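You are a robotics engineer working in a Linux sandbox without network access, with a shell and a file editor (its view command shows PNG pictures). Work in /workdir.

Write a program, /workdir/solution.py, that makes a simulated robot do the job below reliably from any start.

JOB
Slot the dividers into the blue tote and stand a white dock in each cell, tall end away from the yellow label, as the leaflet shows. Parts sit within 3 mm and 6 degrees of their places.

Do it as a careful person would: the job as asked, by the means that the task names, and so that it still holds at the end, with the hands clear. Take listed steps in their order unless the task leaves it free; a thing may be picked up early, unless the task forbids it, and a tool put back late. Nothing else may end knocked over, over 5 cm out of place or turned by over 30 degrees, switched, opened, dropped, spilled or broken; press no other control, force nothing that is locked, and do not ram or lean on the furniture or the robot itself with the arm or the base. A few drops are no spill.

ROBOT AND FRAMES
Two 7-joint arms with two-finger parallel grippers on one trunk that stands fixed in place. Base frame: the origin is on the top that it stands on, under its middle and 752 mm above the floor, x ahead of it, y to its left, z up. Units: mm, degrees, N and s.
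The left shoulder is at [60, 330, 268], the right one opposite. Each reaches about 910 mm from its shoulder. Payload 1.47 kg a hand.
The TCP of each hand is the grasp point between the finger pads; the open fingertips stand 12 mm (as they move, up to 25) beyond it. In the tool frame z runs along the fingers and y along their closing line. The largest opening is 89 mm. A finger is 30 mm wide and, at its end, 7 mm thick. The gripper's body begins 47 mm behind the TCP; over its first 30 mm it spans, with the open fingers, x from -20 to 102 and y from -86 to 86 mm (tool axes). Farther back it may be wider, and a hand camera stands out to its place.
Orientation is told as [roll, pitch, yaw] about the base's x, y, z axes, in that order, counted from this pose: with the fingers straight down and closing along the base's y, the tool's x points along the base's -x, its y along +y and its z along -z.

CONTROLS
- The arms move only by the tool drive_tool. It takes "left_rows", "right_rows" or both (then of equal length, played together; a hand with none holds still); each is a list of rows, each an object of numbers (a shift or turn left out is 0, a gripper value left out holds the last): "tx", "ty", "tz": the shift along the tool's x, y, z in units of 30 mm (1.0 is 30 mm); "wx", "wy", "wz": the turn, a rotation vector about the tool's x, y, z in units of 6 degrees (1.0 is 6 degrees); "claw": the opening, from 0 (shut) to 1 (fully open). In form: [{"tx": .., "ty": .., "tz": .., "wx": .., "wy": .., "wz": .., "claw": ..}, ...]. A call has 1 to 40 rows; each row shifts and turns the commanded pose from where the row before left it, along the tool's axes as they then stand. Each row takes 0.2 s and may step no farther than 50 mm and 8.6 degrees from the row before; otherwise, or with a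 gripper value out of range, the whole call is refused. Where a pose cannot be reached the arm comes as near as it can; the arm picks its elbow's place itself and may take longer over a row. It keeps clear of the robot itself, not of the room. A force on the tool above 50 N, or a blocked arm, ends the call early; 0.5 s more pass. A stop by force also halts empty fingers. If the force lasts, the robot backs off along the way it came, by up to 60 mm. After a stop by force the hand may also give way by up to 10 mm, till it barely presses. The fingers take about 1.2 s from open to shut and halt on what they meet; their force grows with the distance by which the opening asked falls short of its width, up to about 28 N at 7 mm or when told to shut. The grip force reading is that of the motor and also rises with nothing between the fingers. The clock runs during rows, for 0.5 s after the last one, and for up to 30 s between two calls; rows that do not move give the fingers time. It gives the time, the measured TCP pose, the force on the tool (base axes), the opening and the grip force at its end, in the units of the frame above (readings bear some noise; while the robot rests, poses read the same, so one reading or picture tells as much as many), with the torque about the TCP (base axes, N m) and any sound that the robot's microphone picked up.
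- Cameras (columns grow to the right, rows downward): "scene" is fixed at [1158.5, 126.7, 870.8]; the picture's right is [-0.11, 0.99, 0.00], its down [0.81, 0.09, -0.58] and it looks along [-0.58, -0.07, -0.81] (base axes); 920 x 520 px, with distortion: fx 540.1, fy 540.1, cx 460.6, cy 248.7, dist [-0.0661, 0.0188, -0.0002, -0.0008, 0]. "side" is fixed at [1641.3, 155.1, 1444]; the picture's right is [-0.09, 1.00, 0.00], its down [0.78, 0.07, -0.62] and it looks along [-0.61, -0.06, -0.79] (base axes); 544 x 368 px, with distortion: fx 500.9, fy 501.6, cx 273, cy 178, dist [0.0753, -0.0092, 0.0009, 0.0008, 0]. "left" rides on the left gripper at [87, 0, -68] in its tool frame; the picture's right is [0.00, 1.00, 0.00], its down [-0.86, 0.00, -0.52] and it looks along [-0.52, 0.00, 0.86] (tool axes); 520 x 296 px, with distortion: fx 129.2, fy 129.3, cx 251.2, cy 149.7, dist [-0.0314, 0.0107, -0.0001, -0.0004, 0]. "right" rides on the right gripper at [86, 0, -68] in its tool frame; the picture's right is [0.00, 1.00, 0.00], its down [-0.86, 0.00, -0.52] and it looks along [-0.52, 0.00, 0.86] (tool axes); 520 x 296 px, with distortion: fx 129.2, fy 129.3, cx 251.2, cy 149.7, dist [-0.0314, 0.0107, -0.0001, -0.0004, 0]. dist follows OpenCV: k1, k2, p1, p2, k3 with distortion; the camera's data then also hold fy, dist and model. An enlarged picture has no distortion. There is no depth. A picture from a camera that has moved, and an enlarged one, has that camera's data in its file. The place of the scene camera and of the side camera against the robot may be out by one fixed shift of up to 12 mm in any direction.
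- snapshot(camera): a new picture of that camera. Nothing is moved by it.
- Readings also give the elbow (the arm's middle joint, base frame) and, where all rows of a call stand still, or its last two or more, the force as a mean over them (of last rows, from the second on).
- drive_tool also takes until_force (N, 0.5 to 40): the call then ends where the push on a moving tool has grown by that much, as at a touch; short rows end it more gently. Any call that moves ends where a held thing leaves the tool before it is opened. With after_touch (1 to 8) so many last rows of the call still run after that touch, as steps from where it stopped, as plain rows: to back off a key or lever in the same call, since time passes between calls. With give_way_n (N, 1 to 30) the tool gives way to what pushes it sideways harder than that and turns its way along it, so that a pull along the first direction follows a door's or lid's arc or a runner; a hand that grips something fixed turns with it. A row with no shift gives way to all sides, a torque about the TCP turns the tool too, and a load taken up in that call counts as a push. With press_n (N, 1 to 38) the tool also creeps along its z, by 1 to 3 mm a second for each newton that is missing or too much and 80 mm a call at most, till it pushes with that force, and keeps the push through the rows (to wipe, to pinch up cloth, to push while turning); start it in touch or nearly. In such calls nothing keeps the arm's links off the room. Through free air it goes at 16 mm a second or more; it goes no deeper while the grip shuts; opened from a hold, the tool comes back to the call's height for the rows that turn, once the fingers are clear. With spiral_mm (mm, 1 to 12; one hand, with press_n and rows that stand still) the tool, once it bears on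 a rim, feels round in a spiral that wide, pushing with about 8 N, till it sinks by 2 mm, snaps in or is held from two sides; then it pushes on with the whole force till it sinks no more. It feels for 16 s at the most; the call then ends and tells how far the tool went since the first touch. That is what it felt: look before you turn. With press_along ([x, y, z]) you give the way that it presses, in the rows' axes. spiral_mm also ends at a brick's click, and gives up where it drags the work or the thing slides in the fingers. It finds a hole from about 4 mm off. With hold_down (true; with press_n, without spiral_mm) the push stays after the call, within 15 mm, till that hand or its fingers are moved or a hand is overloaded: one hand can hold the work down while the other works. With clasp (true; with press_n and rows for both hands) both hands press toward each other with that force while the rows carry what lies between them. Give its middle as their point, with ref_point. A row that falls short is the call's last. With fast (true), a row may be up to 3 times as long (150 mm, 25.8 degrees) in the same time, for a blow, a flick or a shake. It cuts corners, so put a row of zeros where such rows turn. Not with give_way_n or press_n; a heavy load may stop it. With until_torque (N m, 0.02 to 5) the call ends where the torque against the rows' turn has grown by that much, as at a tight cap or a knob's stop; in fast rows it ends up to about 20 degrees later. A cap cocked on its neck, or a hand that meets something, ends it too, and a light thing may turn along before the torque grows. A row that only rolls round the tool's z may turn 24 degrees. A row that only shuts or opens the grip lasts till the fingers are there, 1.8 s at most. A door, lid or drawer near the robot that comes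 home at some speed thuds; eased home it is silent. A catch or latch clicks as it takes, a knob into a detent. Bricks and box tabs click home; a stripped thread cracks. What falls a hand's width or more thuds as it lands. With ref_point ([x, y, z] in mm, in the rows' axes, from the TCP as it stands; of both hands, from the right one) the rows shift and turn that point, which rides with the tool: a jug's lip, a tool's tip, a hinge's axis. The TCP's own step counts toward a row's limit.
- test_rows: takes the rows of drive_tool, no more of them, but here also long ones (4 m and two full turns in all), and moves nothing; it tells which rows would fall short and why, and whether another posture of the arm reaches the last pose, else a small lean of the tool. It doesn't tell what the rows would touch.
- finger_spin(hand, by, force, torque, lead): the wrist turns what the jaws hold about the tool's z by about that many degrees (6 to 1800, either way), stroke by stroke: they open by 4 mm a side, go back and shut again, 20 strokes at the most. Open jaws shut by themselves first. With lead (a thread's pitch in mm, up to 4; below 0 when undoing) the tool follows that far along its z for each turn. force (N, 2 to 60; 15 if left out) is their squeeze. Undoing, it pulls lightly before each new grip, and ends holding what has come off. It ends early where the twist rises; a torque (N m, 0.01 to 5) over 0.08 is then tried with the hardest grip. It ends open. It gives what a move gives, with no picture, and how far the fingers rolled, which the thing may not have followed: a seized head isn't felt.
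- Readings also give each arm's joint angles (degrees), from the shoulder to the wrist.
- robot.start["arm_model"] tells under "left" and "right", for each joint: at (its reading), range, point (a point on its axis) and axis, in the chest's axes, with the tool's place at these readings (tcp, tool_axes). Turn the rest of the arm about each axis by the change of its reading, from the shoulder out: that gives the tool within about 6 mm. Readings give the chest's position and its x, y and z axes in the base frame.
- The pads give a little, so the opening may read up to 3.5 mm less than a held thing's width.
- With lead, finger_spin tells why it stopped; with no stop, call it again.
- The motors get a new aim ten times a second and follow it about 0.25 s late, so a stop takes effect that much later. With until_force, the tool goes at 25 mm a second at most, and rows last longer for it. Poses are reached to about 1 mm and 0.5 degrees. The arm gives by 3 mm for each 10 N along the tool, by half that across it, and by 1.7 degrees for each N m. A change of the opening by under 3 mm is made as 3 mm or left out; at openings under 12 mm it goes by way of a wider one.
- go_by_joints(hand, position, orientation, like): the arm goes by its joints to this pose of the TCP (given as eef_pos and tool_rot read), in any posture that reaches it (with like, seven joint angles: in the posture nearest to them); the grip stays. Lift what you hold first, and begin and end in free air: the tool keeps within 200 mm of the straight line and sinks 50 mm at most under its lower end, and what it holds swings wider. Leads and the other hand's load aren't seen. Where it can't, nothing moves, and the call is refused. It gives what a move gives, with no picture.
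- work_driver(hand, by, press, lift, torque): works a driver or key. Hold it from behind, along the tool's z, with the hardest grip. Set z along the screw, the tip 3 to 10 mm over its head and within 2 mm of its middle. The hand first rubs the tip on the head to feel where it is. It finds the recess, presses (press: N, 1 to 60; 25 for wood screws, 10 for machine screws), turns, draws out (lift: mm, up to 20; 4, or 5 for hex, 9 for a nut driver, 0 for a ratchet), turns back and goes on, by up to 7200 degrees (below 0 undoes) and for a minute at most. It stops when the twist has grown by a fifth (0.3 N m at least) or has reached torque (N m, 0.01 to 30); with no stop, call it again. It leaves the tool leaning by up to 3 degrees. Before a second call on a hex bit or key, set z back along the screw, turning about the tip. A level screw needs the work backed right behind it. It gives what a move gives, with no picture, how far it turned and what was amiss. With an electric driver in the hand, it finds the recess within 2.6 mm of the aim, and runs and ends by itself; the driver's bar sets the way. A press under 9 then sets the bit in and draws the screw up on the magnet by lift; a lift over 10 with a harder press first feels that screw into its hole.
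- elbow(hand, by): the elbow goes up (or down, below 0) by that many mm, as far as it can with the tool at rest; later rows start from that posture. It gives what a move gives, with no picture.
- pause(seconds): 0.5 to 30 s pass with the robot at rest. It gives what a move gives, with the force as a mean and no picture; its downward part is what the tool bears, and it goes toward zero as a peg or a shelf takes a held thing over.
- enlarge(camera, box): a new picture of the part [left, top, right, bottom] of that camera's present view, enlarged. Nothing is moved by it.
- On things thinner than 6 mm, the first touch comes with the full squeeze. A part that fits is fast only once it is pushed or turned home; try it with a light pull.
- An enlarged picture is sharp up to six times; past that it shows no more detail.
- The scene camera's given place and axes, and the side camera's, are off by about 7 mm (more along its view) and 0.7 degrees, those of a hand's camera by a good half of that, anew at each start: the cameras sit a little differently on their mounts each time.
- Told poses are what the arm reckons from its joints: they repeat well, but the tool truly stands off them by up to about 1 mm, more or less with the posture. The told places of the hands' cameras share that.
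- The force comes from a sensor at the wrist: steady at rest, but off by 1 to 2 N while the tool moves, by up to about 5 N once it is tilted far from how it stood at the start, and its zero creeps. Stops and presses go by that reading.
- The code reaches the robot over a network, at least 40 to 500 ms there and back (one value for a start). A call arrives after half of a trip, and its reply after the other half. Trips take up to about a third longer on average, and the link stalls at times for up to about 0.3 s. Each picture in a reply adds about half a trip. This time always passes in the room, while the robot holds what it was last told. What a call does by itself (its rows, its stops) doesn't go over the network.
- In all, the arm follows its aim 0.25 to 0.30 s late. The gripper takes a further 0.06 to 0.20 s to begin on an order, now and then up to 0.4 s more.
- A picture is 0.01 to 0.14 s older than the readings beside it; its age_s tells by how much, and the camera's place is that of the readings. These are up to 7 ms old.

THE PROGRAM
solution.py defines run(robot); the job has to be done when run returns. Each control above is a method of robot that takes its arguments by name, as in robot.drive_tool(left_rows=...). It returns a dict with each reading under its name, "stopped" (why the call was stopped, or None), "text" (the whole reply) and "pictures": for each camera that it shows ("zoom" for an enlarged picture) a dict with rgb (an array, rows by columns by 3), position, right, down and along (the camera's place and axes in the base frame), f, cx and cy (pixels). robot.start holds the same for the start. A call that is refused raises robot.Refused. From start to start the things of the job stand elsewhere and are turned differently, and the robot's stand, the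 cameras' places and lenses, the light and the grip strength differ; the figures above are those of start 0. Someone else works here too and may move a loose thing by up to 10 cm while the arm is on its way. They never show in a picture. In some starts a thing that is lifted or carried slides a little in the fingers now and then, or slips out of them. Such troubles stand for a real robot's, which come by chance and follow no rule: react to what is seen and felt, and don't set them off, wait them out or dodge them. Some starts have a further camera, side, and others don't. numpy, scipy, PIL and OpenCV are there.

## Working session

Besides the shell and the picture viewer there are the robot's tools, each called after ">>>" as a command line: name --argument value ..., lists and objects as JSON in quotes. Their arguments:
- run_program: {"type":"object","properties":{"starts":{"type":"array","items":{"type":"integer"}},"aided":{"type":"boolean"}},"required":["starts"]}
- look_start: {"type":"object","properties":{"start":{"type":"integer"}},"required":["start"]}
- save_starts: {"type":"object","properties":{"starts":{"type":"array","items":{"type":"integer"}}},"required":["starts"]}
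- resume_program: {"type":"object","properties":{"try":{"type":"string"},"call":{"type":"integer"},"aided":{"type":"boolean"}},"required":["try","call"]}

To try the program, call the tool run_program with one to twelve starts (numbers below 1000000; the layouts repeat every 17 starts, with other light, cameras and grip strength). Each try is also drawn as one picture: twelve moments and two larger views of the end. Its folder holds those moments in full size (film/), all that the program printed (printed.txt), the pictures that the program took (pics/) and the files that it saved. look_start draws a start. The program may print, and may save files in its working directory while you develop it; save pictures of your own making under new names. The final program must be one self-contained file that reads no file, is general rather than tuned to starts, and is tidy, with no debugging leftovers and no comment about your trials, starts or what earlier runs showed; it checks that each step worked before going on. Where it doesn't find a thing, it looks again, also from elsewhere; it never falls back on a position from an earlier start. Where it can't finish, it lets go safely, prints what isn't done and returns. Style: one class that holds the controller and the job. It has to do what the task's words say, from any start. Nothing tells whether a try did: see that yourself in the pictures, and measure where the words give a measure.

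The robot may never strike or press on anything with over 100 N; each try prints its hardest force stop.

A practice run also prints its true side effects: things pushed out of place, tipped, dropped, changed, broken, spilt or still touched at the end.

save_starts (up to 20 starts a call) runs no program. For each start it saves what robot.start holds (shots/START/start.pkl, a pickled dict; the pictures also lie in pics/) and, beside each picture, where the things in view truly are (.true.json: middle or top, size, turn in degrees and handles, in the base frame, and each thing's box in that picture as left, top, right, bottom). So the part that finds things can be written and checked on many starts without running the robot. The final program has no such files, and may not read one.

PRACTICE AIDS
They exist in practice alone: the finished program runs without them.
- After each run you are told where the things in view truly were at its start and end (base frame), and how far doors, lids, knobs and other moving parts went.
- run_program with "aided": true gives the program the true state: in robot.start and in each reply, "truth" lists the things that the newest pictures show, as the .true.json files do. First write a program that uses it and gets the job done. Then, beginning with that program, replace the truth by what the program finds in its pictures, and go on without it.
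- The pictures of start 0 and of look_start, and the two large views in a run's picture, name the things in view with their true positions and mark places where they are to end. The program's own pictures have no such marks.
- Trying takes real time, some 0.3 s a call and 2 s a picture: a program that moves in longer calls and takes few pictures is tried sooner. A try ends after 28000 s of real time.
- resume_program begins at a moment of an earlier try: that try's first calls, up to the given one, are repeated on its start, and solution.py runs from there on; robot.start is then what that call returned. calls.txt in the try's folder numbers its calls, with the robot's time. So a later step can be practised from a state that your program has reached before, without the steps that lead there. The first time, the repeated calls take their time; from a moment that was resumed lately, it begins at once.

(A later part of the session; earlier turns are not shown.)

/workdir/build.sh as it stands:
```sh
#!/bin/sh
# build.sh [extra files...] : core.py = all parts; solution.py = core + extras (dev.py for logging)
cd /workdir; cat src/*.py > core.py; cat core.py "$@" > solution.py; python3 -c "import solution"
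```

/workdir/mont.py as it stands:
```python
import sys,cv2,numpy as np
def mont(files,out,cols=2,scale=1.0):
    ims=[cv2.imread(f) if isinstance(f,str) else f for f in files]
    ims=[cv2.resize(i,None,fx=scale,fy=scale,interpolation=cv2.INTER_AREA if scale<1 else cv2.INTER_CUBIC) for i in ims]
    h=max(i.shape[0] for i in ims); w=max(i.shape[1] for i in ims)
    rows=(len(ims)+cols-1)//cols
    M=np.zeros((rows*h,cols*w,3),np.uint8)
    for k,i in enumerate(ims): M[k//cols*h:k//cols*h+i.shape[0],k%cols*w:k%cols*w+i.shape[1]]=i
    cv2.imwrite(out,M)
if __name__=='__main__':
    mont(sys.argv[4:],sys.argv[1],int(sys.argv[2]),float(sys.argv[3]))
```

```bash
cd /workdir && python3 ev.py 031; python3 t26.py 031 | tail -20; cat ev.py t42.py t46.py t47.py dl.sh ed.py; ls runs | tail -30; df -h /workdir | tail -1
```

```text
start228 mean [ 10.5 -15.5  -3.6   2.5] sd [146.3  11.9   1.9  74. ] worst [170.4 242.4 244.8] yaw 175 div 0.9
start229 mean [ 7.9  2.4 -0.2  8.3] sd [26.5  7.   2.3 25.8] worst [ 1.3  2.4 95. ] yaw 90 div 1.3
start230 mean [-0.2  0.7  0.5  0.3] sd [1.1 1.2 0.  0.4] worst [1.9 2.1 4. ] yaw 1 div 0.8
start231 mean [-28.1 -13.4  -4.  -23.3] sd [173.8   9.8   1.4  51. ] worst [242.8 243.3 287.5] yaw 165 div 1.3
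start232 mean [-25.8 -18.   -3.8 -19.2] sd [176.6  19.7   0.6  51.3] worst [238.5 245.  292.9] yaw 159 div 249.0
start233 mean [0.2 0.6 0.5 0.6] sd [0.5 0.5 0.  1. ] worst [1.2 1.2 1.4] yaw 2 div 1.0
start234 mean [-25.4 -11.5  -3.5   1.3] sd [178.7  11.7   0.   67.6] worst [265.7 265.9 282.5] yaw 156 div 248.5
start235 mean [-28.7 -10.2  -4.8  17.6] sd [177.9  48.5   2.7  53. ] worst [245.4 254.5 283.7] yaw 117 div 176.9
start236 mean [0.5 0.3 0.5 0.5] sd [0.8 1.2 0.  1.1] worst [2.2 2.2 2.6] yaw 3 div 0.9
start237 mean [-20.3 -19.   -3.9 -23.4] sd [180.6  30.1   1.1  87.6] worst [242.9 276.1 281.3] yaw 179 div 248.4
all [0.16, 0.52, 0.87, 1.04] hover seen [0.1, -0.12, 0.36, 0.33] hover true [0.15, 0.24, 0.49, 0.61] hover vis err [-0.05, -0.36, 0.37, 0.45] put vis err [0.22, -0.31, 0.63, 0.38] hover->put true [0.11, 0.17, 0.76, 1.16] seen [0.38, 0.22, 0.73, 1.04] put seen [0.48, 0.1, 0.56, 0.89]
true(2) seen(2) lower(2) hovererr(2) tiltx tilty camside lean
44
[  0.1    0.33   0.47   0.12   0.1   -1.26   0.08  -0.22   0.01   0.33   0.09   6.86 231.98]
[ 0.68  0.94  0.52  0.83  0.52  0.42  0.39  0.4   0.78  0.43  1.   13.29  2.77]
-1 0 15 [  0.24   0.34   0.57   0.16   0.29  -1.29   0.19  -0.38   0.07   0.22  -1.     0.07 231.73] [0.52 0.83 0.33 0.67]
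-1 1 5 [  0.15  -0.21   0.18  -0.31  -0.32  -1.52  -0.01  -0.34   0.83   0.23  -1.    30.4  232.8 ] [0.29 1.34 0.32 1.25]
1 0 17 [  0.04   0.61   0.58   0.3    0.02  -1.09   0.09  -0.19  -0.07   0.48   1.     0.12 231.82] [0.9  0.67 0.67 0.59]
1 1 7 [ -0.1    0.03   0.18  -0.12   0.19  -1.43  -0.15   0.16  -0.52   0.26   1.    21.   232.29] [0.4  1.09 0.29 1.07]
0 [4, 6, 9] [ 0.14  0.42 -0.65 -0.11] 0.58
1 [5, 7, 8] [ 0.85  0.51 -0.6  -0.4 ] 0.84
2 [4, 9] [0.33 0.62 0.22] 0.4
3 [5, 8] [ 0.7   0.46 -0.18] 0.79
put vis err [ 0.37 -0.21] [0.52 0.34] worst [1.74 2.31 2.34 2.42 2.42 2.66]
"""true final errors of seated parts from aided logs: python3 ev.py RUN [v]"""
from dv import *
def errs(T,G):
    out=[]
    for t in T:
        k=next(k for k in (DOCK,LONG,CROSS) if k.name in t['name']); P=inverse(G)@shift(t['centre'])@turn(Z,t['yaw'])
        i=min((i for i in range(17) if PLACES[i][0] is k),key=lambda i:np.linalg.norm(PLACES[i][1][:3,3]-P[:3,3])); m=360 if k is DOCK else 180
        out.append(np.r_[i,P[:3,3]-PLACES[i][1][:3,3],(step_between(PLACES[i][1],P)[5]+m/2)%m-m/2])
    return np.array(out)
if __name__=='__main__':
  A=[];B=[]
  for run in runs(sys.argv[1]):
    rec,V=load(run); G=true_tote(rec); F=rec[-1]['tote']; T=next(r['truth'] for r in rec[::-1] if len(r['truth'])>=16); E=errs([t for t in T if 'dock' in t['name'] or 'divider' in t['name']],G); D=E[E[:,0]>4]; d=np.hypot(D[:,1],D[:,2])
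    print(run[4:],'mean',D[:,1:].mean(0),'sd',D[:,1:].std(0),'worst',np.sort(d)[-3:],'yaw %.0f'%np.abs(D[:,4]).max(),'div %.1f'%np.linalg.norm(E[E[:,0]<5,1:4],axis=1).max())
    if d.max()<6:
      A+=list(D)
      for a,b in zip(rec,rec[1:]):
        if a['who']=='line_up' and b['who']=='put' and a['kind']=='dock' and np.abs(step_between(F,b['pose'])[:2]).max()<100:
            n=lambda r:min((t for t in r['truth']),key=lambda t:np.linalg.norm(t['centre']-r['out'][:3,3])); q=step_between(F,b['pose'])[:2]
            row=np.r_[step_between(F,a['out'])[:2]-q,step_between(G,shift(n(a)['centre']))[:2]-q,step_between(F,b['out'])[:2]-q,step_between(G,shift(n(b)['centre']))[:2]-q]
            if np.abs(row).max()<8: B.append(row)
  A=np.array(A); B=np.array(B); rms=lambda x:np.round(np.r_[x.mean(0),x.std(0)],2).tolist()
  print('all',rms(A[:,1:3]),'hover seen',rms(B[:,:2]),'hover true',rms(B[:,2:4]),'hover vis err',rms(B[:,:2]-B[:,2:4]),'put vis err',rms(B[:,4:6]-B[:,6:8]),'hover->put true',rms(B[:,6:8]-B[:,2:4]),'seen',rms(B[:,4:6]-B[:,:2]),'put seen',rms(B[:,4:6]),sep='\n' if 0 else ' ')
  if len(sys.argv)>2:
    for i in range(5,17): print(PLACES[i][1][:2,3],rms(A[A[:,0]==i,1:3]))
from dv import *
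def shell(run,r):
    d=restore(r); d.lenses={}
    for c in ('left','right','scene','side'):
        n=names(run,'_'+c)
        if n: d.lenses[c]=pic(run,n[0],c)
    return d
if __name__=='__main__':
    run='023_start211'; rec,V=load(run); r=rec[279]; views=[V[k] for k in r['views']]; d=shell(run,r)
    for t in d.things:
        if t.kind is not DOCK: print(t.kind.name,step_between(d.tote,t.pose))
    dup=d.things.pop(); print(d.credible(dup,views))
    others = np.array([solid(o.kind, o.pose) for o in d.things if o.kind is not DOCK]); points=placed(dup.pose, box(np.linspace(-90, 90, 12), (0,), (-6, 6)))
    for v in views: print(v.camera,in_sight(v, points, d.solids()[len(LEVELS):]).sum(), (in_sight(v, points, d.solids()[len(LEVELS):])&in_sight(v, points, others, 1000)).sum())
    run='023_start208'; rec,V=load(run)
    for i in (271,303):
        r=rec[i]; views=[V[k] for k in r['views']]; d=shell(run,r); t=r['lost'][0]; b=d.fit(DOCK,shift(t['centre'])@turn(Z,t['yaw']),[2,2,2,2,2,2],views); print(b.score,step_between(d.tote,b.pose))
        cl=clearances(balls_at(placed(b.pose, 0.8 * DOCK.edges[:, 0]), 1), np.vstack([d.solids(),d.furniture()])).min(0); print([(k,round(x,1),d.things[k-17].kind.name,step_between(d.tote,d.things[k-17].pose)) for k,x in enumerate(cl) if x<1])
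from sim import *
def setup(n,seated):
    d=Dry(n%17); d.find_workplace(); d.find_parts(); N=lambda k,p: SimpleNamespace(kind=k,pose=p,score=1)
    for pl in d.places[:seated]:
        t=min((t for t in d.things if t.kind is pl.kind and not d.seated(t)),key=lambda t:t.pose[0,3]); t.pose=pl.pose
    return d
def desc(p): return p and (p.hand[0],'%.1f %.1f %.1f'%(p.hold.cost,p.taking.cost,p.leaving.cost),p.hold.width,p.hold.opening,(p.hold.held@shift(fingertip(p.hold.width)*Z))[:3,3])
if __name__=='__main__':
    d=setup(216,10); th=next(t for t in d.things if not d.seated(t)); th.pose=d.tote@motion([-34.7,-78.2,48.3,47.2,107.1,-93.]); print((inverse(d.tote)@th.pose)[:3,:3].round(2))
    for h in moving_grasps(DOCK,th.pose):
        p=th.pose@h.start
        if p[2,2]<-.45 and h.start[0,1]+h.start[1,1]>0: print(h.width,h.start[:3,2].round(2),'%.2f'%p[2,2],[clearances(moved_balls(p,hand_balls(min(o,WIDEST))),d.solids(th)).min().round(1) for o in (h.opening,h.width)],[bool(d.approach(x,th,p,h.opening,h.width)) for x in HANDS])
    print(desc(d.plan_aside(th)))
"""planning for fallen parts seen in logs"""
from t46 import *
from multiprocessing import Pool
def job(run):
    rec,V=load(run); d=None; seen=[]
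    for i,r in enumerate(rec):
        if r['who']!='hunt' or not r['fallen']: continue
        if not d: d=Dry(int(run[9:])%17); d.find_workplace()
        M=d.tote@inverse(r['tote']); d.things=[SimpleNamespace(kind=K[k],pose=M@p,score=.6) for k,p in r['things']]; d.leaflet=M@r['leaflet']
        j=max(k for k in range(i) if rec[k]['who']!='survey'); C=[q for q in rec[j+1:i] if any(q['kind'] in t['name'] and np.linalg.norm(t['centre']-q['out'][:3,3])<5 for t in r['lost'])]
        if C and len(r['lost'])<3: q=max(C,key=lambda q:q['score']); d.things.append(SimpleNamespace(kind=K[q['kind']],pose=M@q['out'],score=1))
        for th in d.things:
            if th.pose[2,2]>.99 or sys.argv[2] not in th.kind.name or any(max(apart(th.pose,p))<12 for p in seen): continue
            seen+=twins(th.kind,th.pose); t=time.time(); pl=next(p for p in d.open_places() if p.kind is th.kind); p=d.plan_seating(th,pl) or d.plan_aside(th); P=inverse(d.tote)@th.pose
            print(run[:3],run[9:],i,th.kind.name[:5],P[:3,3].round(),'yaw %.0f pitch %.0f roll %.0f'%tuple(np.degrees([np.arctan(P[1,0]/P[0,0]),np.arcsin(abs(P[2,0])),abs(np.arctan2(P[2,1],P[2,2]))])),desc(p),'%.0fs'%(time.time()-t),flush=True)
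with Pool(2) as p: p.map(job,sum((runs(x) for x in sys.argv[1].split(',')),[]),1)
#!/bin/sh
# dl.sh RUN START [lines] : log from the first drop on, compact
f=runs/$1_start$2/log.txt; echo "===== $2"; awk '/DROP|Setback/{p=1} p' $f | grep -v "^  File\|^    [a-z^~]\|^   *\^\|  opening\|lower True\|  other\|Traceback" | sed 's/  */ /g; s/\[ /[/g; s/ \]/]/g; s/ divider//; s/ t [0-9.]* real.*//' | head -${3:-22} | cut -c1-170
"""tiny edit helper: rep(file, old, new), cut(file, start_marker, end_marker, new)"""
def path(f): import glob; return glob.glob(f'/workdir/src/{f}_*.py')[0] if len(f)==1 else f
def rep(f,old,new,n=1):
    p=path(f); s=open(p).read(); assert s.count(old)==n,(s.count(old),old); open(p,'w').write(s.replace(old,new))
def cut(f,a,b,new):
    p=path(f); s=open(p).read(); i=s.index(a); j=s.index(b,i+1) if b else len(s); open(p,'w').write(s[:i]+new+s[j:])
023_start214
023_start215
024_start209
025_start209
026_start216
026_start217
026_start218
026_start219
026_start220
026_start221
026_start222
026_start223
026_start224
026_start225
026_start226
026_start227
027_start209
028_start209
029_start209
030_start209
031_start228
031_start229
031_start230
031_start231
031_start232
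031_start233
031_start234
031_start235
031_start236
031_start237
/dev/vda        252G   13G   70G  15% /
```

```bash
cd /workdir && ls runs/031_start230 runs/031_start230/film | head -40; cat dv.py | head -60; ./build.sh && tail -5 solution.py && awk 'length>120{print FILENAME": "FNR": "length}' src/*.py
```

```text
runs/031_start230:
calls.txt
film
film.png
log.pkl
log.txt
pics
printed.txt
solution.py
views.pkl

runs/031_start230/film:
00_0s.png
01_33s.png
02_81s.png
03_125s.png
04_178s.png
05_311s.png
06_481s.png
07_685s.png
08_843s.png
09_985s.png
10_1229s.png
11_1431s.png
"""offline helpers for dev logs"""
from core import *
import pickle,sys,glob,time
from mont import mont
np.set_printoptions(precision=1,suppress=True,linewidth=200)
K={k.name:k for k in (DOCK,LONG,CROSS,TOTE)}
def load(run):
    rec,vs=pickle.load(open(glob.glob(f'runs/{run}/log.pkl')[0],'rb'))
    class V(dict):
        def __missing__(s,i):
            d=vs[i]
            if isinstance(d,int): f=open(f'runs/{run}/views.pkl','rb'); f.seek(d); d=pickle.load(f)
            d=dict(d); d['rgb']=cv2.imdecode(d['rgb'],1).astype(np.float32); d['cache']={}; s[i]=SimpleNamespace(**d); return s[i]
    return rec,V()
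def pic(run,name,cam,mount=np.zeros(6)):
    import json
    j=json.load(open(f'runs/{run}/pics/{name}.json')); j['rgb']=cv2.imread(f'runs/{run}/pics/{name}.png')[:,:,::-1]; return make_view(j,cam,mount,NO_BALLS)
def draw(v,items=(),sc=1,gamma=0.8):
    im=cv2.resize((255*(v.rgb[:,:,::-1]/255)**gamma).astype(np.uint8),None,fx=sc,fy=sc,interpolation=cv2.INTER_CUBIC)
    for kind,pose,solids,col in items:
        for p in outline(kind,pose,v,solids).pixels: cv2.circle(im,tuple(int(x) for x in ((p+.5)*sc-.5).round()),1,col,-1)
    return im
def show(rec,V,ids,cols=3,w=520,out='v/a.png',only=None):
    ims=[]
    for i in ids:
        r=rec[i]
        for k in r['views'][:only]: ims.append(draw(V[k],[(K[r['kind']],r['out'],r['solids'],(0,0,255))],w/V[k].rgb.shape[1])[:int(w*.6)])
    mont(ims,out,cols,1)
def true_tote(rec):
    T=np.array([t['centre'] for t in rec[0]['truth'] if 'divider' in t['name']]); A=np.array([[-240,64],[-240,102],[-240,140],[240,64],[240,102.]])
    a,b=(A-A.mean(0))@[1,1j],(T[:,:2]-T[:,:2].mean(0))@[1,1j]; F=turn(Z,np.degrees(np.angle((b*a.conj()).sum()))); F[:3,3]=T.mean(0)-F[:3,:3]@np.r_[A.mean(0),17]; return F
def names(run,suffix):
    import os
    return sorted((n[:-4] for n in os.listdir(f'runs/{run}/pics') if n.endswith(suffix+'.png')),key=lambda n:int(n.split('_')[0]))
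def runs(prefix): return sorted((p[5:] for p in glob.glob(f'runs/{prefix}_*') if glob.glob(p+'/log.pkl')),key=lambda p:int(p.split('start')[1]))
def crop(v,point,items=(),size=70,px=210):
    c=project(v,np.array(point)); r=size*v.focal[0]/((point-v.pose[:3,3])@v.pose[:3,2]); k=px/2/r
    w=SimpleNamespace(**vars(v)); w.rgb=np.clip(cv2.warpAffine(v.rgb,np.array([[k,0,px/2-k*c[0]],[0,k,px/2-k*c[1]]]),(px,px),flags=cv2.INTER_CUBIC),0,255); w.focal=v.focal*k; w.centre=(v.centre-c)*k+px/2
    return draw(w,items,gamma=1)
def restore(r):
    """a TotePacker shell in the state of a 'hunt' record"""
    d=TotePacker.__new__(TotePacker); d.tote=r['tote']; d.leaflet=r['leaflet']; d.ground=np.array([face_planes(c) for c in GROUND])@inverse(d.tote)
    d.places=[SimpleNamespace(kind=k,pose=d.tote@p) for k,p in PLACES]; d.things=[SimpleNamespace(kind=K[k],pose=p,score=.6) for k,p in r['things']]; return d
if __name__=='__main__':
    rec,V=load(sys.argv[1]); show(rec,V,[int(i) for i in sys.argv[3:]],int(sys.argv[2]))
def final_tote(T,F):
    """frame from the five seated dividers"""
    P=[]
    for t in T:
        if 'divider' in t['name']:
            q=(inverse(F)@np.r_[t['centre'],1])[:3]; pl=min((p[:3,3] for k,p in PLACES if k.name in t['name']),key=lambda p:np.linalg.norm(p-q))
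            if np.linalg.norm(pl-q)<5: P.append(q-pl)
    return F@shift(np.mean(P,0)) if len(P)==5 else None
        print("Not in place: " + ", ".join(undone) + "." if undone else "The tote is packed.")


def run(robot):
    TotePacker(robot).run()
src/e_job.py: 147: 122
src/e_job.py: 330: 125
src/f_job.py: 104: 121
```

>>> run_program --starts '[300,301,302,303,304,305,306,307,308,309]'

```text
start 300: the program ran to its end; ended at 851 s after 552 calls; force stops 0; side effects: none; picture: runs/032_start300/film.png
truly, at the start (base frame, mm): long divider middle [381.0, 60.0, 21.0], turned 47.0 degrees; long divider middle [353.0, 86.0, 21.0], turned 47.0 degrees; long divider middle [325.0, 112.0, 21.0], turned 47.0 degrees; cross divider middle [708.0, 411.0, 21.0], turned 47.0 degrees; cross divider middle [681.0, 437.0, 21.0], turned 47.0 degrees; white charging dock middle [544.0, 7.0, 28.0], turned 51.0 degrees; white charging dock middle [495.0, -69.0, 28.0], turned 52.0 degrees; white charging dock middle [428.0, -157.0, 26.0], turned -40.0 degrees; white charging dock middle [480.0, 67.0, 28.0], turned 51.0 degrees; white charging dock middle [428.0, 11.0, 28.0], turned 48.0 degrees; white charging dock middle [368.0, -31.0, 28.0], turned -112.0 degrees; white charging dock middle [810.0, 233.0, 27.0], turned 59.0 degrees; white charging dock middle [825.0, 307.0, 28.0], turned 50.0 degrees; white charging dock middle [878.0, 364.0, 28.0], turned 51.0 degrees; white charging dock middle [709.0, 312.0, 28.0], turned 50.0 degrees; white charging dock middle [760.0, 367.0, 28.0], turned 45.0 degrees
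truly, at the end (base frame, mm): long divider middle [556.0, 154.0, 25.0], turned 137.0 degrees; long divider middle [592.0, 192.0, 25.0], turned 137.0 degrees; long divider middle [627.0, 230.0, 25.0], turned 137.0 degrees; cross divider middle [619.0, 167.0, 25.0], turned 47.0 degrees; cross divider middle [564.0, 217.0, 25.0], turned 47.0 degrees; white charging dock middle [574.0, 175.0, 32.0], turned 48.0 degrees; white charging dock middle [539.0, 136.0, 32.0], turned 47.0 degrees; white charging dock middle [484.0, 186.0, 32.0], turned 48.0 degrees; white charging dock middle [591.0, 299.0, 32.0], turned 46.0 degrees; white charging dock middle [557.0, 261.0, 32.0], turned 47.0 degrees; white charging dock middle [521.0, 224.0, 32.0], turned 46.0 degrees; white charging dock middle [593.0, 85.0, 32.0], turned 48.0 degrees; white charging dock middle [629.0, 123.0, 32.0], turned 45.0 degrees; white charging dock middle [698.0, 199.0, 32.0], turned 46.0 degrees; white charging dock middle [610.0, 210.0, 32.0], turned 47.0 degrees; white charging dock middle [644.0, 248.0, 32.0], turned 48.0 degrees
Setback: a dock slipped out.
The tote is packed.

start 301: the program ran to its end; ended at 737 s after 533 calls; force stops 0; side effects: none; picture: runs/032_start301/film.png
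truly, at the start (base frame, mm): long divider middle [341.0, 96.0, 19.0], turned 45.0 degrees; long divider middle [315.0, 123.0, 19.0], turned 45.0 degrees; long divider middle [288.0, 150.0, 19.0], turned 45.0 degrees; cross divider middle [684.0, 433.0, 19.0], turned 45.0 degrees; cross divider middle [657.0, 460.0, 19.0], turned 45.0 degrees; white charging dock middle [452.0, 90.0, 26.0], turned -3.0 degrees; white charging dock middle [446.0, -20.0, 26.0], turned 44.0 degrees; white charging dock middle [390.0, -104.0, 26.0], turned -154.0 degrees; white charging dock middle [227.0, 159.0, 17.0], turned 135.0 degrees; white charging dock middle [386.0, 45.0, 26.0], turned 46.0 degrees; white charging dock middle [343.0, -27.0, 26.0], turned -46.0 degrees; white charging dock middle [743.0, 240.0, 26.0], turned 44.0 degrees; white charging dock middle [795.0, 324.0, 26.0], turned 48.0 degrees; white charging dock middle [851.0, 378.0, 26.0], turned 49.0 degrees; white charging dock middle [680.0, 334.0, 26.0], turned 48.0 degrees; white charging dock middle [734.0, 386.0, 26.0], turned 42.0 degrees
truly, at the end (base frame, mm): long divider middle [521.0, 182.0, 23.0], turned 135.0 degrees; long divider middle [557.0, 218.0, 23.0], turned 134.0 degrees; long divider middle [595.0, 254.0, 23.0], turned 134.0 degrees; cross divider middle [583.0, 192.0, 23.0], turned 44.0 degrees; cross divider middle [532.0, 244.0, 23.0], turned 44.0 degrees; white charging dock middle [502.0, 165.0, 30.0], turned 45.0 degrees; white charging dock middle [539.0, 200.0, 30.0], turned 45.0 degrees; white charging dock middle [488.0, 252.0, 30.0], turned 45.0 degrees; white charging dock middle [451.0, 218.0, 30.0], turned 46.0 degrees; white charging dock middle [560.0, 326.0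, 30.0], turned 46.0 degrees; white charging dock middle [523.0, 289.0, 30.0], turned 46.0 degrees; white charging dock middle [554.0, 113.0, 30.0], turned 45.0 degrees; white charging dock middle [591.0, 148.0, 30.0], turned 43.0 degrees; white charging dock middle [664.0, 221.0, 30.0], turned 44.0 degrees; white charging dock middle [576.0, 237.0, 30.0], turned 45.0 degrees; white charging dock middle [612.0, 274.0, 30.0], turned 45.0 degrees
Setback: a dock could not be gripped.
The tote is packed.

start 302: the program ran to its end; ended at 968 s after 647 calls; force stops 0; side effects: none; picture: runs/032_start302/film.png
truly, at the start (base frame, mm): long divider middle [319.0, 116.0, 26.0], turned 43.0 degrees; long divider middle [293.0, 144.0, 26.0], turned 43.0 degrees; long divider middle [268.0, 172.0, 26.0], turned 43.0 degrees; cross divider middle [673.0, 440.0, 26.0], turned 43.0 degrees; cross divider middle [647.0, 468.0, 26.0], turned 43.0 degrees; white charging dock middle [494.0, 64.0, 33.0], turned 31.0 degrees; white charging dock middle [419.0, -4.0, 33.0], turned 42.0 degrees; white charging dock middle [347.0, -89.0, 33.0], turned -100.0 degrees; white charging dock middle [418.0, 115.0, 33.0], turned 46.0 degrees; white charging dock middle [362.0, 63.0, 33.0], turned 44.0 degrees; white charging dock middle [281.0, 5.0, 33.0], turned -7.0 degrees; white charging dock middle [724.0, 276.0, 33.0], turned 43.0 degrees; white charging dock middle [781.0, 328.0, 33.0], turned 46.0 degrees; white charging dock middle [805.0, 447.0, 33.0], turned 99.0 degrees; white charging dock middle [649.0, 337.0, 33.0], turned -162.0 degrees; white charging dock middle [721.0, 392.0, 33.0], turned 40.0 degrees
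truly, at the end (base frame, mm): long divider middle [501.0, 196.0, 30.0], turned 132.0 degrees; long divider middle [540.0, 231.0, 30.0], turned 132.0 degrees; long divider middle [578.0, 266.0, 30.0], turned 132.0 degrees; cross divider middle [564.0, 204.0, 30.0], turned 42.0 degrees; cross divider middle [515.0, 259.0, 30.0], turned 42.0 degrees; white charging dock middle [520.0, 215.0, 37.0], turned 44.0 degrees; white charging dock middle [482.0, 179.0, 37.0], turned 43.0 degrees; white charging dock middle [433.0, 233.0, 37.0], turned 43.0 degrees; white charging dock middle [547.0, 337.0, 37.0], turned 42.0 degrees; white charging dock middle [509.0, 304.0, 37.0], turned 43.0 degrees; white charging dock middle [470.0, 268.0, 37.0], turned 42.0 degrees; white charging dock middle [570.0, 158.0, 37.0], turned 41.0 degrees; white charging dock middle [608.0, 193.0, 37.0], turned 43.0 degrees; white charging dock middle [646.0, 229.0, 37.0], turned 40.0 degrees; white charging dock middle [559.0, 249.0, 37.0], turned 43.0 degrees; white charging dock middle [531.0, 125.0, 37.0], turned 42.0 degrees
Setback: a cross divider slipped out.
Setback: a dock slipped out.
The tote is packed.

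start 303: the program ran to its end; ended at 1038 s after 655 calls; force stops 0; side effects: none; picture: runs/032_start303/film.png
truly, at the start (base frame, mm): long divider middle [343.0, 140.0, 21.0], turned 50.0 degrees; long divider middle [314.0, 165.0, 21.0], turned 50.0 degrees; long divider middle [285.0, 189.0, 21.0], turned 50.0 degrees; cross divider middle [654.0, 506.0, 21.0], turned 50.0 degrees; cross divider middle [625.0, 531.0, 21.0], turned 50.0 degrees; white charging dock middle [535.0, 66.0, 28.0], turned 107.0 degrees; white charging dock middle [336.0, 26.0, 28.0], turned 83.0 degrees; white charging dock middle [401.0, -64.0, 27.0], turned 167.0 degrees; white charging dock middle [423.0, 169.0, 28.0], turned 138.0 degrees; white charging dock middle [393.0, 93.0, 28.0], turned 51.0 degrees; white charging dock middle [233.0, 196.0, 19.0], turned -38.0 degrees; white charging dock middle [785.0, 305.0, 24.0], turned 24.0 degrees; white charging dock middle [775.0, 408.0, 28.0], turned 53.0 degrees; white charging dock middle [826.0, 467.0, 28.0], turned 54.0 degrees; white charging dock middle [659.0, 407.0, 28.0], turned 53.0 degrees; white charging dock middle [708.0, 464.0, 28.0], turned 48.0 degrees
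truly, at the end (base frame, mm): long divider middle [514.0, 242.0, 25.0], turned 140.0 degrees; long divider middle [547.0, 281.0, 25.0], turned 140.0 degrees; long divider middle [581.0, 320.0, 25.0], turned 140.0 degrees; cross divider middle [575.0, 257.0, 25.0], turned 49.0 degrees; cross divider middle [519.0, 305.0, 25.0], turned 49.0 degrees; white charging dock middle [496.0, 223.0, 32.0], turned 49.0 degrees; white charging dock middle [509.0, 349.0, 32.0], turned 50.0 degrees; white charging dock middle [541.0, 388.0, 32.0], turned 49.0 degrees; white charging dock middle [442.0, 269.0, 32.0], turned 49.0 degrees; white charging dock middle [474.0, 310.0, 32.0], turned 48.0 degrees; white charging dock middle [563.0, 301.0, 32.0], turned 49.0 degrees; white charging dock middle [553.0, 175.0, 32.0], turned 50.0 degrees; white charging dock middle [587.0, 214.0, 32.0], turned 50.0 degrees; white charging dock middle [653.0, 292.0, 32.0], turned 49.0 degrees; white charging dock middle [531.0, 261.0, 32.0], turned 50.0 degrees; white charging dock middle [597.0, 340.0, 32.0], turned 49.0 degrees
Setback: a dock slipped out.
Setback: a dock slipped out.
The tote is packed.

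start 304: the program ran to its end; ended at 918 s after 574 calls; force stops 0; side effects: none; picture: runs/032_start304/film.png
truly, at the start (base frame, mm): long divider middle [347.0, 96.0, 24.0], turned 43.0 degrees; long divider middle [321.0, 124.0, 24.0], turned 43.0 degrees; long divider middle [295.0, 152.0, 24.0], turned 43.0 degrees; cross divider middle [701.0, 420.0, 24.0], turned 43.0 degrees; cross divider middle [675.0, 448.0, 24.0], turned 43.0 degrees; white charging dock middle [522.0, -3.0, 31.0], turned 58.0 degrees; white charging dock middle [447.0, -23.0, 32.0], turned 42.0 degrees; white charging dock middle [390.0, -103.0, 31.0], turned -40.0 degrees; white charging dock middle [197.0, 124.0, 23.0], turned -55.0 degrees; white charging dock middle [418.0, 84.0, 32.0], turned -138.0 degrees; white charging dock middle [318.0, -10.0, 32.0], turned -26.0 degrees; white charging dock middle [752.0, 256.0, 32.0], turned 43.0 degrees; white charging dock middle [808.0, 308.0, 32.0], turned 46.0 degrees; white charging dock middle [823.0, 430.0, 32.0], turned 51.0 degrees; white charging dock middle [693.0, 322.0, 32.0], turned 46.0 degrees; white charging dock middle [749.0, 372.0, 32.0], turned 40.0 degrees
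truly, at the end (base frame, mm): long divider middle [529.0, 176.0, 28.0], turned 132.0 degrees; long divider middle [567.0, 211.0, 28.0], turned 132.0 degrees; long divider middle [605.0, 246.0, 28.0], turned 132.0 degrees; cross divider middle [592.0, 183.0, 28.0], turned 42.0 degrees; cross divider middle [542.0, 238.0, 28.0], turned 42.0 degrees; white charging dock middle [548.0, 193.0, 36.0], turned 43.0 degrees; white charging dock middle [508.0, 159.0, 36.0], turned 42.0 degrees; white charging dock middle [498.0, 248.0, 36.0], turned 44.0 degrees; white charging dock middle [460.0, 214.0, 36.0], turned 42.0 degrees; white charging dock middle [574.0, 316.0, 36.0], turned 41.0 degrees; white charging dock middle [536.0, 283.0, 36.0], turned 43.0 degrees; white charging dock middle [596.0, 140.0, 36.0], turned 42.0 degrees; white charging dock middle [636.0, 173.0, 36.0], turned 43.0 degrees; white charging dock middle [673.0, 210.0, 36.0], turned 43.0 degrees; white charging dock middle [586.0, 228.0, 36.0], turned 43.0 degrees; white charging dock middle [559.0, 103.0, 36.0], turned 42.0 degrees
The tote is packed.

start 305: the program ran to its end; ended at 775 s after 531 calls; force stops 0; side effects: none; picture: runs/032_start305/film.png
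truly, at the start (base frame, mm): long divider middle [477.0, -132.0, 25.0], turned 94.0 degrees; long divider middle [439.0, -134.0, 25.0], turned 94.0 degrees; long divider middle [401.0, -137.0, 25.0], turned 94.0 degrees; cross divider middle [444.0, 347.0, 25.0], turned 94.0 degrees; cross divider middle [406.0, 344.0, 25.0], turned 94.0 degrees; white charging dock middle [627.0, -48.0, 32.0], turned 98.0 degrees; white charging dock middle [633.0, -128.0, 32.0], turned 94.0 degrees; white charging dock middle [674.0, -232.0, 32.0], turned -43.0 degrees; white charging dock middle [540.0, -55.0, 32.0], turned 98.0 degrees; white charging dock middle [545.0, -131.0, 32.0], turned 95.0 degrees; white charging dock middle [550.0, -207.0, 32.0], turned 91.0 degrees; white charging dock middle [626.0, 289.0, 32.0], turned -74.0 degrees; white charging dock middle [667.0, 380.0, 28.0], turned 96.0 degrees; white charging dock middle [594.0, 470.0, 32.0], turned 52.0 degrees; white charging dock middle [496.0, 281.0, 32.0], turned -87.0 degrees; white charging dock middle [557.0, 363.0, 32.0], turned -4.0 degrees
truly, at the end (base frame, mm): long divider middle [527.0, 61.0, 29.0], turned -176.0 degrees; long divider middle [524.0, 112.0, 29.0], turned -176.0 degrees; long divider middle [520.0, 163.0, 29.0], turned -176.0 degrees; cross divider middle [561.0, 114.0, 29.0], turned 94.0 degrees; cross divider middle [487.0, 110.0, 29.0], turned 94.0 degrees; white charging dock middle [592.0, 194.0, 36.0], turned 94.0 degrees; white charging dock middle [602.0, 41.0, 36.0], turned 94.0 degrees; white charging dock middle [595.0, 142.0, 36.0], turned 93.0 degrees; white charging dock middle [522.0, 137.0, 36.0], turned 94.0 degrees; white charging dock middle [529.0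, 36.0, 36.0], turned 94.0 degrees; white charging dock middle [446.0, 184.0, 36.0], turned 96.0 degrees; white charging dock middle [518.0, 188.0, 36.0], turned 95.0 degrees; white charging dock middle [600.0, 91.0, 36.0], turned 95.0 degrees; white charging dock middle [525.0, 86.0, 36.0], turned 94.0 degrees; white charging dock middle [454.0, 30.0, 36.0], turned 92.0 degrees; white charging dock middle [449.0, 132.0, 36.0], turned 95.0 degrees
The tote is packed.

start 306: the program ran to its end; ended at 1092 s after 670 calls; force stops 0; side effects: none; picture: runs/032_start306/film.png
truly, at the start (base frame, mm): long divider middle [318.0, 38.0, 20.0], turned 38.0 degrees; long divider middle [295.0, 68.0, 20.0], turned 38.0 degrees; long divider middle [271.0, 98.0, 20.0], turned 38.0 degrees; cross divider middle [695.0, 335.0, 20.0], turned 38.0 degrees; cross divider middle [671.0, 365.0, 20.0], turned 38.0 degrees; white charging dock middle [472.0, -39.0, 27.0], turned 43.0 degrees; white charging dock middle [410.0, -89.0, 27.0], turned 38.0 degrees; white charging dock middle [353.0, -134.0, 27.0], turned 42.0 degrees; white charging dock middle [417.0, 30.0, 27.0], turned 42.0 degrees; white charging dock middle [357.0, -18.0, 27.0], turned 40.0 degrees; white charging dock middle [306.0, -55.0, 27.0], turned 34.0 degrees; white charging dock middle [788.0, 116.0, 23.0], turned -122.0 degrees; white charging dock middle [829.0, 196.0, 27.0], turned 180.0 degrees; white charging dock middle [893.0, 266.0, 27.0], turned 12.0 degrees; white charging dock middle [680.0, 237.0, 27.0], turned 42.0 degrees; white charging dock middle [739.0, 284.0, 27.0], turned 36.0 degrees
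truly, at the end (base frame, mm): long divider middle [506.0, 104.0, 24.0], turned 128.0 degrees; long divider middle [546.0, 136.0, 24.0], turned 128.0 degrees; long divider middle [586.0, 169.0, 24.0], turned 128.0 degrees; cross divider middle [569.0, 108.0, 24.0], turned 38.0 degrees; cross divider middle [523.0, 165.0, 24.0], turned 38.0 degrees; white charging dock middle [526.0, 120.0, 31.0], turned 39.0 degrees; white charging dock middle [521.0, 208.0, 31.0], turned 39.0 degrees; white charging dock middle [439.0, 146.0, 31.0], turned 38.0 degrees; white charging dock middle [485.0, 90.0, 31.0], turned 40.0 degrees; white charging dock middle [561.0, 240.0, 31.0], turned 40.0 degrees; white charging dock middle [479.0, 178.0, 31.0], turned 39.0 degrees; white charging dock middle [571.0, 62.0, 31.0], turned 39.0 degrees; white charging dock middle [612.0, 95.0, 31.0], turned 40.0 degrees; white charging dock middle [652.0, 127.0, 31.0], turned 40.0 degrees; white charging dock middle [566.0, 153.0, 31.0], turned 39.0 degrees; white charging dock middle [606.0, 183.0, 31.0], turned 37.0 degrees
The tote is packed.

start 307: the program ran to its end; ended at 921 s after 619 calls; force stops 0; side effects: none; picture: runs/032_start307/film.png
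truly, at the start (base frame, mm): long divider middle [313.0, 102.0, 23.0], turned 44.0 degrees; long divider middle [287.0, 129.0, 23.0], turned 44.0 degrees; long divider middle [260.0, 156.0, 23.0], turned 44.0 degrees; cross divider middle [657.0, 437.0, 23.0], turned 44.0 degrees; cross divider middle [630.0, 464.0, 23.0], turned 44.0 degrees; white charging dock middle [474.0, 41.0, 30.0], turned 49.0 degrees; white charging dock middle [417.0, -14.0, 30.0], turned 44.0 degrees; white charging dock middle [386.0, -89.0, 30.0], turned 91.0 degrees; white charging dock middle [413.0, 104.0, 30.0], turned 48.0 degrees; white charging dock middle [358.0, 51.0, 30.0], turned 46.0 degrees; white charging dock middle [303.0, -3.0, 30.0], turned 42.0 degrees; white charging dock middle [748.0, 231.0, 28.0], turned -149.0 degrees; white charging dock middle [768.0, 328.0, 30.0], turned 47.0 degrees; white charging dock middle [814.0, 416.0, 30.0], turned -58.0 degrees; white charging dock middle [676.0, 298.0, 30.0], turned 129.0 degrees; white charging dock middle [707.0, 390.0, 30.0], turned 42.0 degrees
truly, at the end (base frame, mm): long divider middle [493.0, 187.0, 27.0], turned 134.0 degrees; long divider middle [530.0, 223.0, 27.0], turned 134.0 degrees; long divider middle [567.0, 259.0, 27.0], turned 134.0 degrees; cross divider middle [555.0, 196.0, 27.0], turned 44.0 degrees; cross divider middle [505.0, 249.0, 27.0], turned 44.0 degrees; white charging dock middle [512.0, 206.0, 34.0], turned 45.0 degrees; white charging dock middle [475.0, 170.0, 34.0], turned 45.0 degrees; white charging dock middle [422.0, 222.0, 34.0], turned 45.0 degrees; white charging dock middle [534.0, 331.0, 34.0], turned 45.0 degrees; white charging dock middle [498.0, 294.0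, 34.0], turned 44.0 degrees; white charging dock middle [459.0, 260.0, 34.0], turned 45.0 degrees; white charging dock middle [525.0, 117.0, 34.0], turned 44.0 degrees; white charging dock middle [600.0, 189.0, 34.0], turned 45.0 degrees; white charging dock middle [638.0, 222.0, 34.0], turned 44.0 degrees; white charging dock middle [549.0, 242.0, 34.0], turned 45.0 degrees; white charging dock middle [563.0, 153.0, 34.0], turned 44.0 degrees
Setback: a dock is not where it was.
Setback: a dock could not be gripped.
The tote is packed.

start 308: the program ran to its end; ended at 849 s after 610 calls; force stops 0; side effects: none; picture: runs/032_start308/film.png
truly, at the start (base frame, mm): long divider middle [363.0, 131.0, 16.0], turned 47.0 degrees; long divider middle [335.0, 157.0, 16.0], turned 47.0 degrees; long divider middle [307.0, 184.0, 16.0], turned 47.0 degrees; cross divider middle [692.0, 481.0, 16.0], turned 47.0 degrees; cross divider middle [664.0, 507.0, 16.0], turned 47.0 degrees; white charging dock middle [549.0, 50.0, 23.0], turned 40.0 degrees; white charging dock middle [472.0, 20.0, 23.0], turned 46.0 degrees; white charging dock middle [422.0, -33.0, 23.0], turned 50.0 degrees; white charging dock middle [462.0, 138.0, 23.0], turned 50.0 degrees; white charging dock middle [401.0, 88.0, 23.0], turned -170.0 degrees; white charging dock middle [357.0, 27.0, 23.0], turned 44.0 degrees; white charging dock middle [755.0, 321.0, 23.0], turned 48.0 degrees; white charging dock middle [808.0, 376.0, 23.0], turned 50.0 degrees; white charging dock middle [861.0, 433.0, 23.0], turned 51.0 degrees; white charging dock middle [692.0, 382.0, 23.0], turned 50.0 degrees; white charging dock middle [743.0, 436.0, 23.0], turned 45.0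 degrees
truly, at the end (base frame, mm): long divider middle [538.0, 225.0, 20.0], turned 137.0 degrees; long divider middle [573.0, 262.0, 20.0], turned 137.0 degrees; long divider middle [608.0, 300.0, 20.0], turned 137.0 degrees; cross divider middle [600.0, 236.0, 20.0], turned 47.0 degrees; cross divider middle [546.0, 287.0, 20.0], turned 47.0 degrees; white charging dock middle [554.0, 244.0, 27.0], turned 46.0 degrees; white charging dock middle [519.0, 205.0, 27.0], turned 47.0 degrees; white charging dock middle [572.0, 369.0, 27.0], turned 48.0 degrees; white charging dock middle [537.0, 330.0, 27.0], turned 47.0 degrees; white charging dock middle [466.0, 255.0, 27.0], turned 47.0 degrees; white charging dock middle [502.0, 295.0, 27.0], turned 46.0 degrees; white charging dock middle [626.0, 318.0, 27.0], turned 48.0 degrees; white charging dock middle [609.0, 193.0, 27.0], turned 46.0 degrees; white charging dock middle [680.0, 269.0, 27.0], turned 47.0 degrees; white charging dock middle [591.0, 281.0, 27.0], turned 46.0 degrees; white charging dock middle [573.0, 155.0, 27.0], turned 47.0 degrees
Setback: a dock could not be gripped.
The tote is packed.

start 309: the program ran to its end; ended at 891 s after 586 calls; force stops 0; side effects: none; picture: runs/032_start309/film.png
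truly, at the start (base frame, mm): long divider middle [260.0, -131.0, 25.0], turned 0.0 degrees; long divider middle [260.0, -93.0, 25.0], turned 0.0 degrees; long divider middle [260.0, -55.0, 25.0], turned 0.0 degrees; cross divider middle [740.0, -131.0, 25.0], turned 0.0 degrees; cross divider middle [740.0, -93.0, 25.0], turned 0.0 degrees; white charging dock middle [333.0, -287.0, 32.0], turned 4.0 degrees; white charging dock middle [253.0, -287.0, 32.0], turned 0.0 degrees; white charging dock middle [181.0, -287.0, 32.0], turned 3.0 degrees; white charging dock middle [332.0, -199.0, 32.0], turned 4.0 degrees; white charging dock middle [256.0, -199.0, 32.0], turned 1.0 degrees; white charging dock middle [180.0, -199.0, 32.0], turned -3.0 degrees; white charging dock middle [667.0, -287.0, 32.0], turned 1.0 degrees; white charging dock middle [743.0, -287.0, 32.0], turned 3.0 degrees; white charging dock middle [821.0, -287.0, 32.0], turned 4.0 degrees; white charging dock middle [667.0, -199.0, 32.0], turned 3.0 degrees; white charging dock middle [743.0, -199.0, 32.0], turned -2.0 degrees
truly, at the end (base frame, mm): long divider middle [552.0, -196.0, 29.0], turned -90.0 degrees; long divider middle [500.0, -196.0, 29.0], turned -90.0 degrees; long divider middle [449.0, -195.0, 29.0], turned -90.0 degrees; cross divider middle [500.0, -159.0, 29.0], turned 0.0 degrees; cross divider middle [500.0, -232.0, 29.0], turned 0.0 degrees; white charging dock middle [423.0, -195.0, 36.0], turned 1.0 degrees; white charging dock middle [525.0, -122.0, 36.0], turned 0.0 degrees; white charging dock middle [421.0, -122.0, 36.0], turned -1.0 degrees; white charging dock middle [474.0, -195.0, 36.0], turned 1.0 degrees; white charging dock middle [577.0, -123.0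, 36.0], turned 0.0 degrees; white charging dock middle [474.0, -123.0, 36.0], turned 0.0 degrees; white charging dock middle [525.0, -196.0, 36.0], turned 1.0 degrees; white charging dock middle [422.0, -268.0, 36.0], turned 1.0 degrees; white charging dock middle [576.0, -268.0, 36.0], turned 1.0 degrees; white charging dock middle [577.0, -196.0, 36.0], turned 1.0 degrees; white charging dock middle [474.0, -268.0, 36.0], turned 2.0 degrees
Setback: a dock could not be gripped.
The tote is packed.
```

```bash
cd /workdir
ls runs/032_start309; cat runs/032_start309/printed.txt; head -c 1500 runs/032_start309/calls.txt; grep -c . runs/032_start309/calls.txt
```

```text
calls.txt
film
film.png
pics
printed.txt
solution.py
Setback: a dock could not be gripped.
The tote is packed.
1 3.1 s drive_tool
2 7.3 s drive_tool
3 7.6 s snapshot
4 13.2 s go_by_joints
5 16.4 s go_by_joints
6 19.8 s go_by_joints
7 23.1 s go_by_joints
8 24.3 s drive_tool
9 24.6 s enlarge
10 25.1 s enlarge
11 30.0 s go_by_joints
12 31.2 s drive_tool
13 31.5 s enlarge
14 36.6 s go_by_joints
15 37.8 s drive_tool
16 38.1 s enlarge
17 39.1 s enlarge
18 42.0 s go_by_joints
19 44.7 s go_by_joints
20 45.0 s enlarge
21 46.2 s enlarge
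22 47.3 s snapshot
23 47.7 s snapshot
24 48.1 s snapshot
25 48.5 s snapshot
26 52.7 s go_by_joints
27 56.2 s go_by_joints
28 57.4 s drive_tool
29 57.6 s enlarge
30 62.4 s go_by_joints
31 63.7 s drive_tool
32 63.9 s enlarge
33 64.3 s enlarge
34 64.7 s enlarge
35 75.8 s go_by_joints
36 77.0 s drive_tool
37 77.3 s enlarge
38 82.0 s go_by_joints
39 83.2 s drive_tool
40 83.5 s enlarge
41 83.9 s enlarge
42 84.3 s enlarge
43 90.9 s go_by_joints
44 92.7 s drive_tool
45 93.0 s enlarge
46 95.0 s drive_tool
47 96.6 s drive_tool
48 100.2 s drive_tool
49 102.0 s drive_tool
50 105.7 s drive_tool
51 108.0 s go_by_joints
52 109.9 s drive_tool
53 110.2 s enlarge
54 110.6 s enlarge
55 111.0 s enlarge
56 111.5 s enlarge
57 112.8 s drive_tool
58 113.0 s enlarge
59 113.5 s enlarge
60 113.8 s enlarge
61 114.3 s enlarge
62 115.6 s drive_tool
63 119.6 s drive_tool
64 121.0 s drive_tool
65 124.7 s drive_tool
66 124.9 s enlarge
67 125.3 s enlarge
68 125.7 s enlarge
69 126.2 s enlarge
70 129.0 s go_by_joints
71 130.8 s drive_tool
72 131.0 s enlarge
73 133.0 s drive_tool
74 134.6 s drive_t586
```

```bash
cd /workdir && cat > m.py <<'E'
"""measure pasted end states: each line 'start: x y yaw; ...' (5 dividers first, then docks)"""
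import sys, numpy as np
from itertools import product
for line in sys.stdin:
    if ':' not in line: continue
    n,r=line.split(':'); A=np.array([[float(x) for x in p.split()] for p in r.split(';')]); P=A[:,0]+1j*A[:,1]; c=P[:5].mean(); a=np.radians(A[3,2])
    cells=np.array([x*51.4+1j*y*73.4 for x,y in product((-1.5,-.5,.5,1.5),(-1,0,1))]); slots=np.array([-51.4,0,51.4,36.7j,-36.7j])
    for _ in range(2):
        Q=(P-c)*np.exp(-1j*a); T=np.r_[slots[np.abs(Q[:5,None]-slots).argmin(1)],cells[np.abs(Q[5:,None]-cells).argmin(1)]]; E=np.abs(Q-T); a+=np.angle((Q*T.conj()).sum())
    print(n,'places',len(set(T)),'div %.1f'%E[:5].max(),'docks',np.sort(E[5:])[-3:].round(1),'yaw %.1f'%np.abs((A[5:,2]-np.degrees(a)+180)%360-180).max(),'mean',np.round((Q-T)[5:].mean(),1))
E
python3 m.py <<'E'
300: 556 154 137;592 192 137;627 230 137;619 167 47;564 217 47;574 175 48;539 136 47;484 186 48;591 299 46;557 261 47;521 224 46;593 85 48;629 123 45;698 199 46;610 210 47;644 248 48
301: 521 182 135;557 218 134;595 254 134;583 192 44;532 244 44;502 165 45;539 200 45;488 252 45;451 218 46;560 326 46;523 289 46;554 113 45;591 148 43;664 221 44;576 237 45;612 274 45
302: 501 196 132;540 231 132;578 266 132;564 204 42;515 259 42;520 215 44;482 179 43;433 233 43;547 337 42;509 304 43;470 268 42;570 158 41;608 193 43;646 229 40;559 249 43;531 125 42
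303: 514 242 140;547 281 140;581 320 140;575 257 49;519 305 49;496 223 49;509 349 50;541 388 49;442 269 49;474 310 48;563 301 49;553 175 50;587 214 50;653 292 49;531 261 50;597 340 49
304: 529 176 132;567 211 132;605 246 132;592 183 42;542 238 42;548 193 43;508 159 42;498 248 44;460 214 42;574 316 41;536 283 43;596 140 42;636 173 43;673 210 43;586 228 43;559 103 42
E
```

```text
300 places 16 div 0.8 docks [1.4 1.4 1.8] yaw 1.9 mean (0.4-0.1j)
301 places 16 div 0.9 docks [1.8 1.9 2. ] yaw 1.7 mean (0.5+0.9j)
302 places 16 div 0.9 docks [1.2 1.3 1.6] yaw 2.2 mean (-0.3+0.1j)
303 places 16 div 0.5 docks [1.2 1.3 1.3] yaw 1.5 mean (0.2+0.2j)
304 places 16 div 0.7 docks [1.7 1.7 2. ] yaw 1.7 mean (-0.4+0.4j)
```

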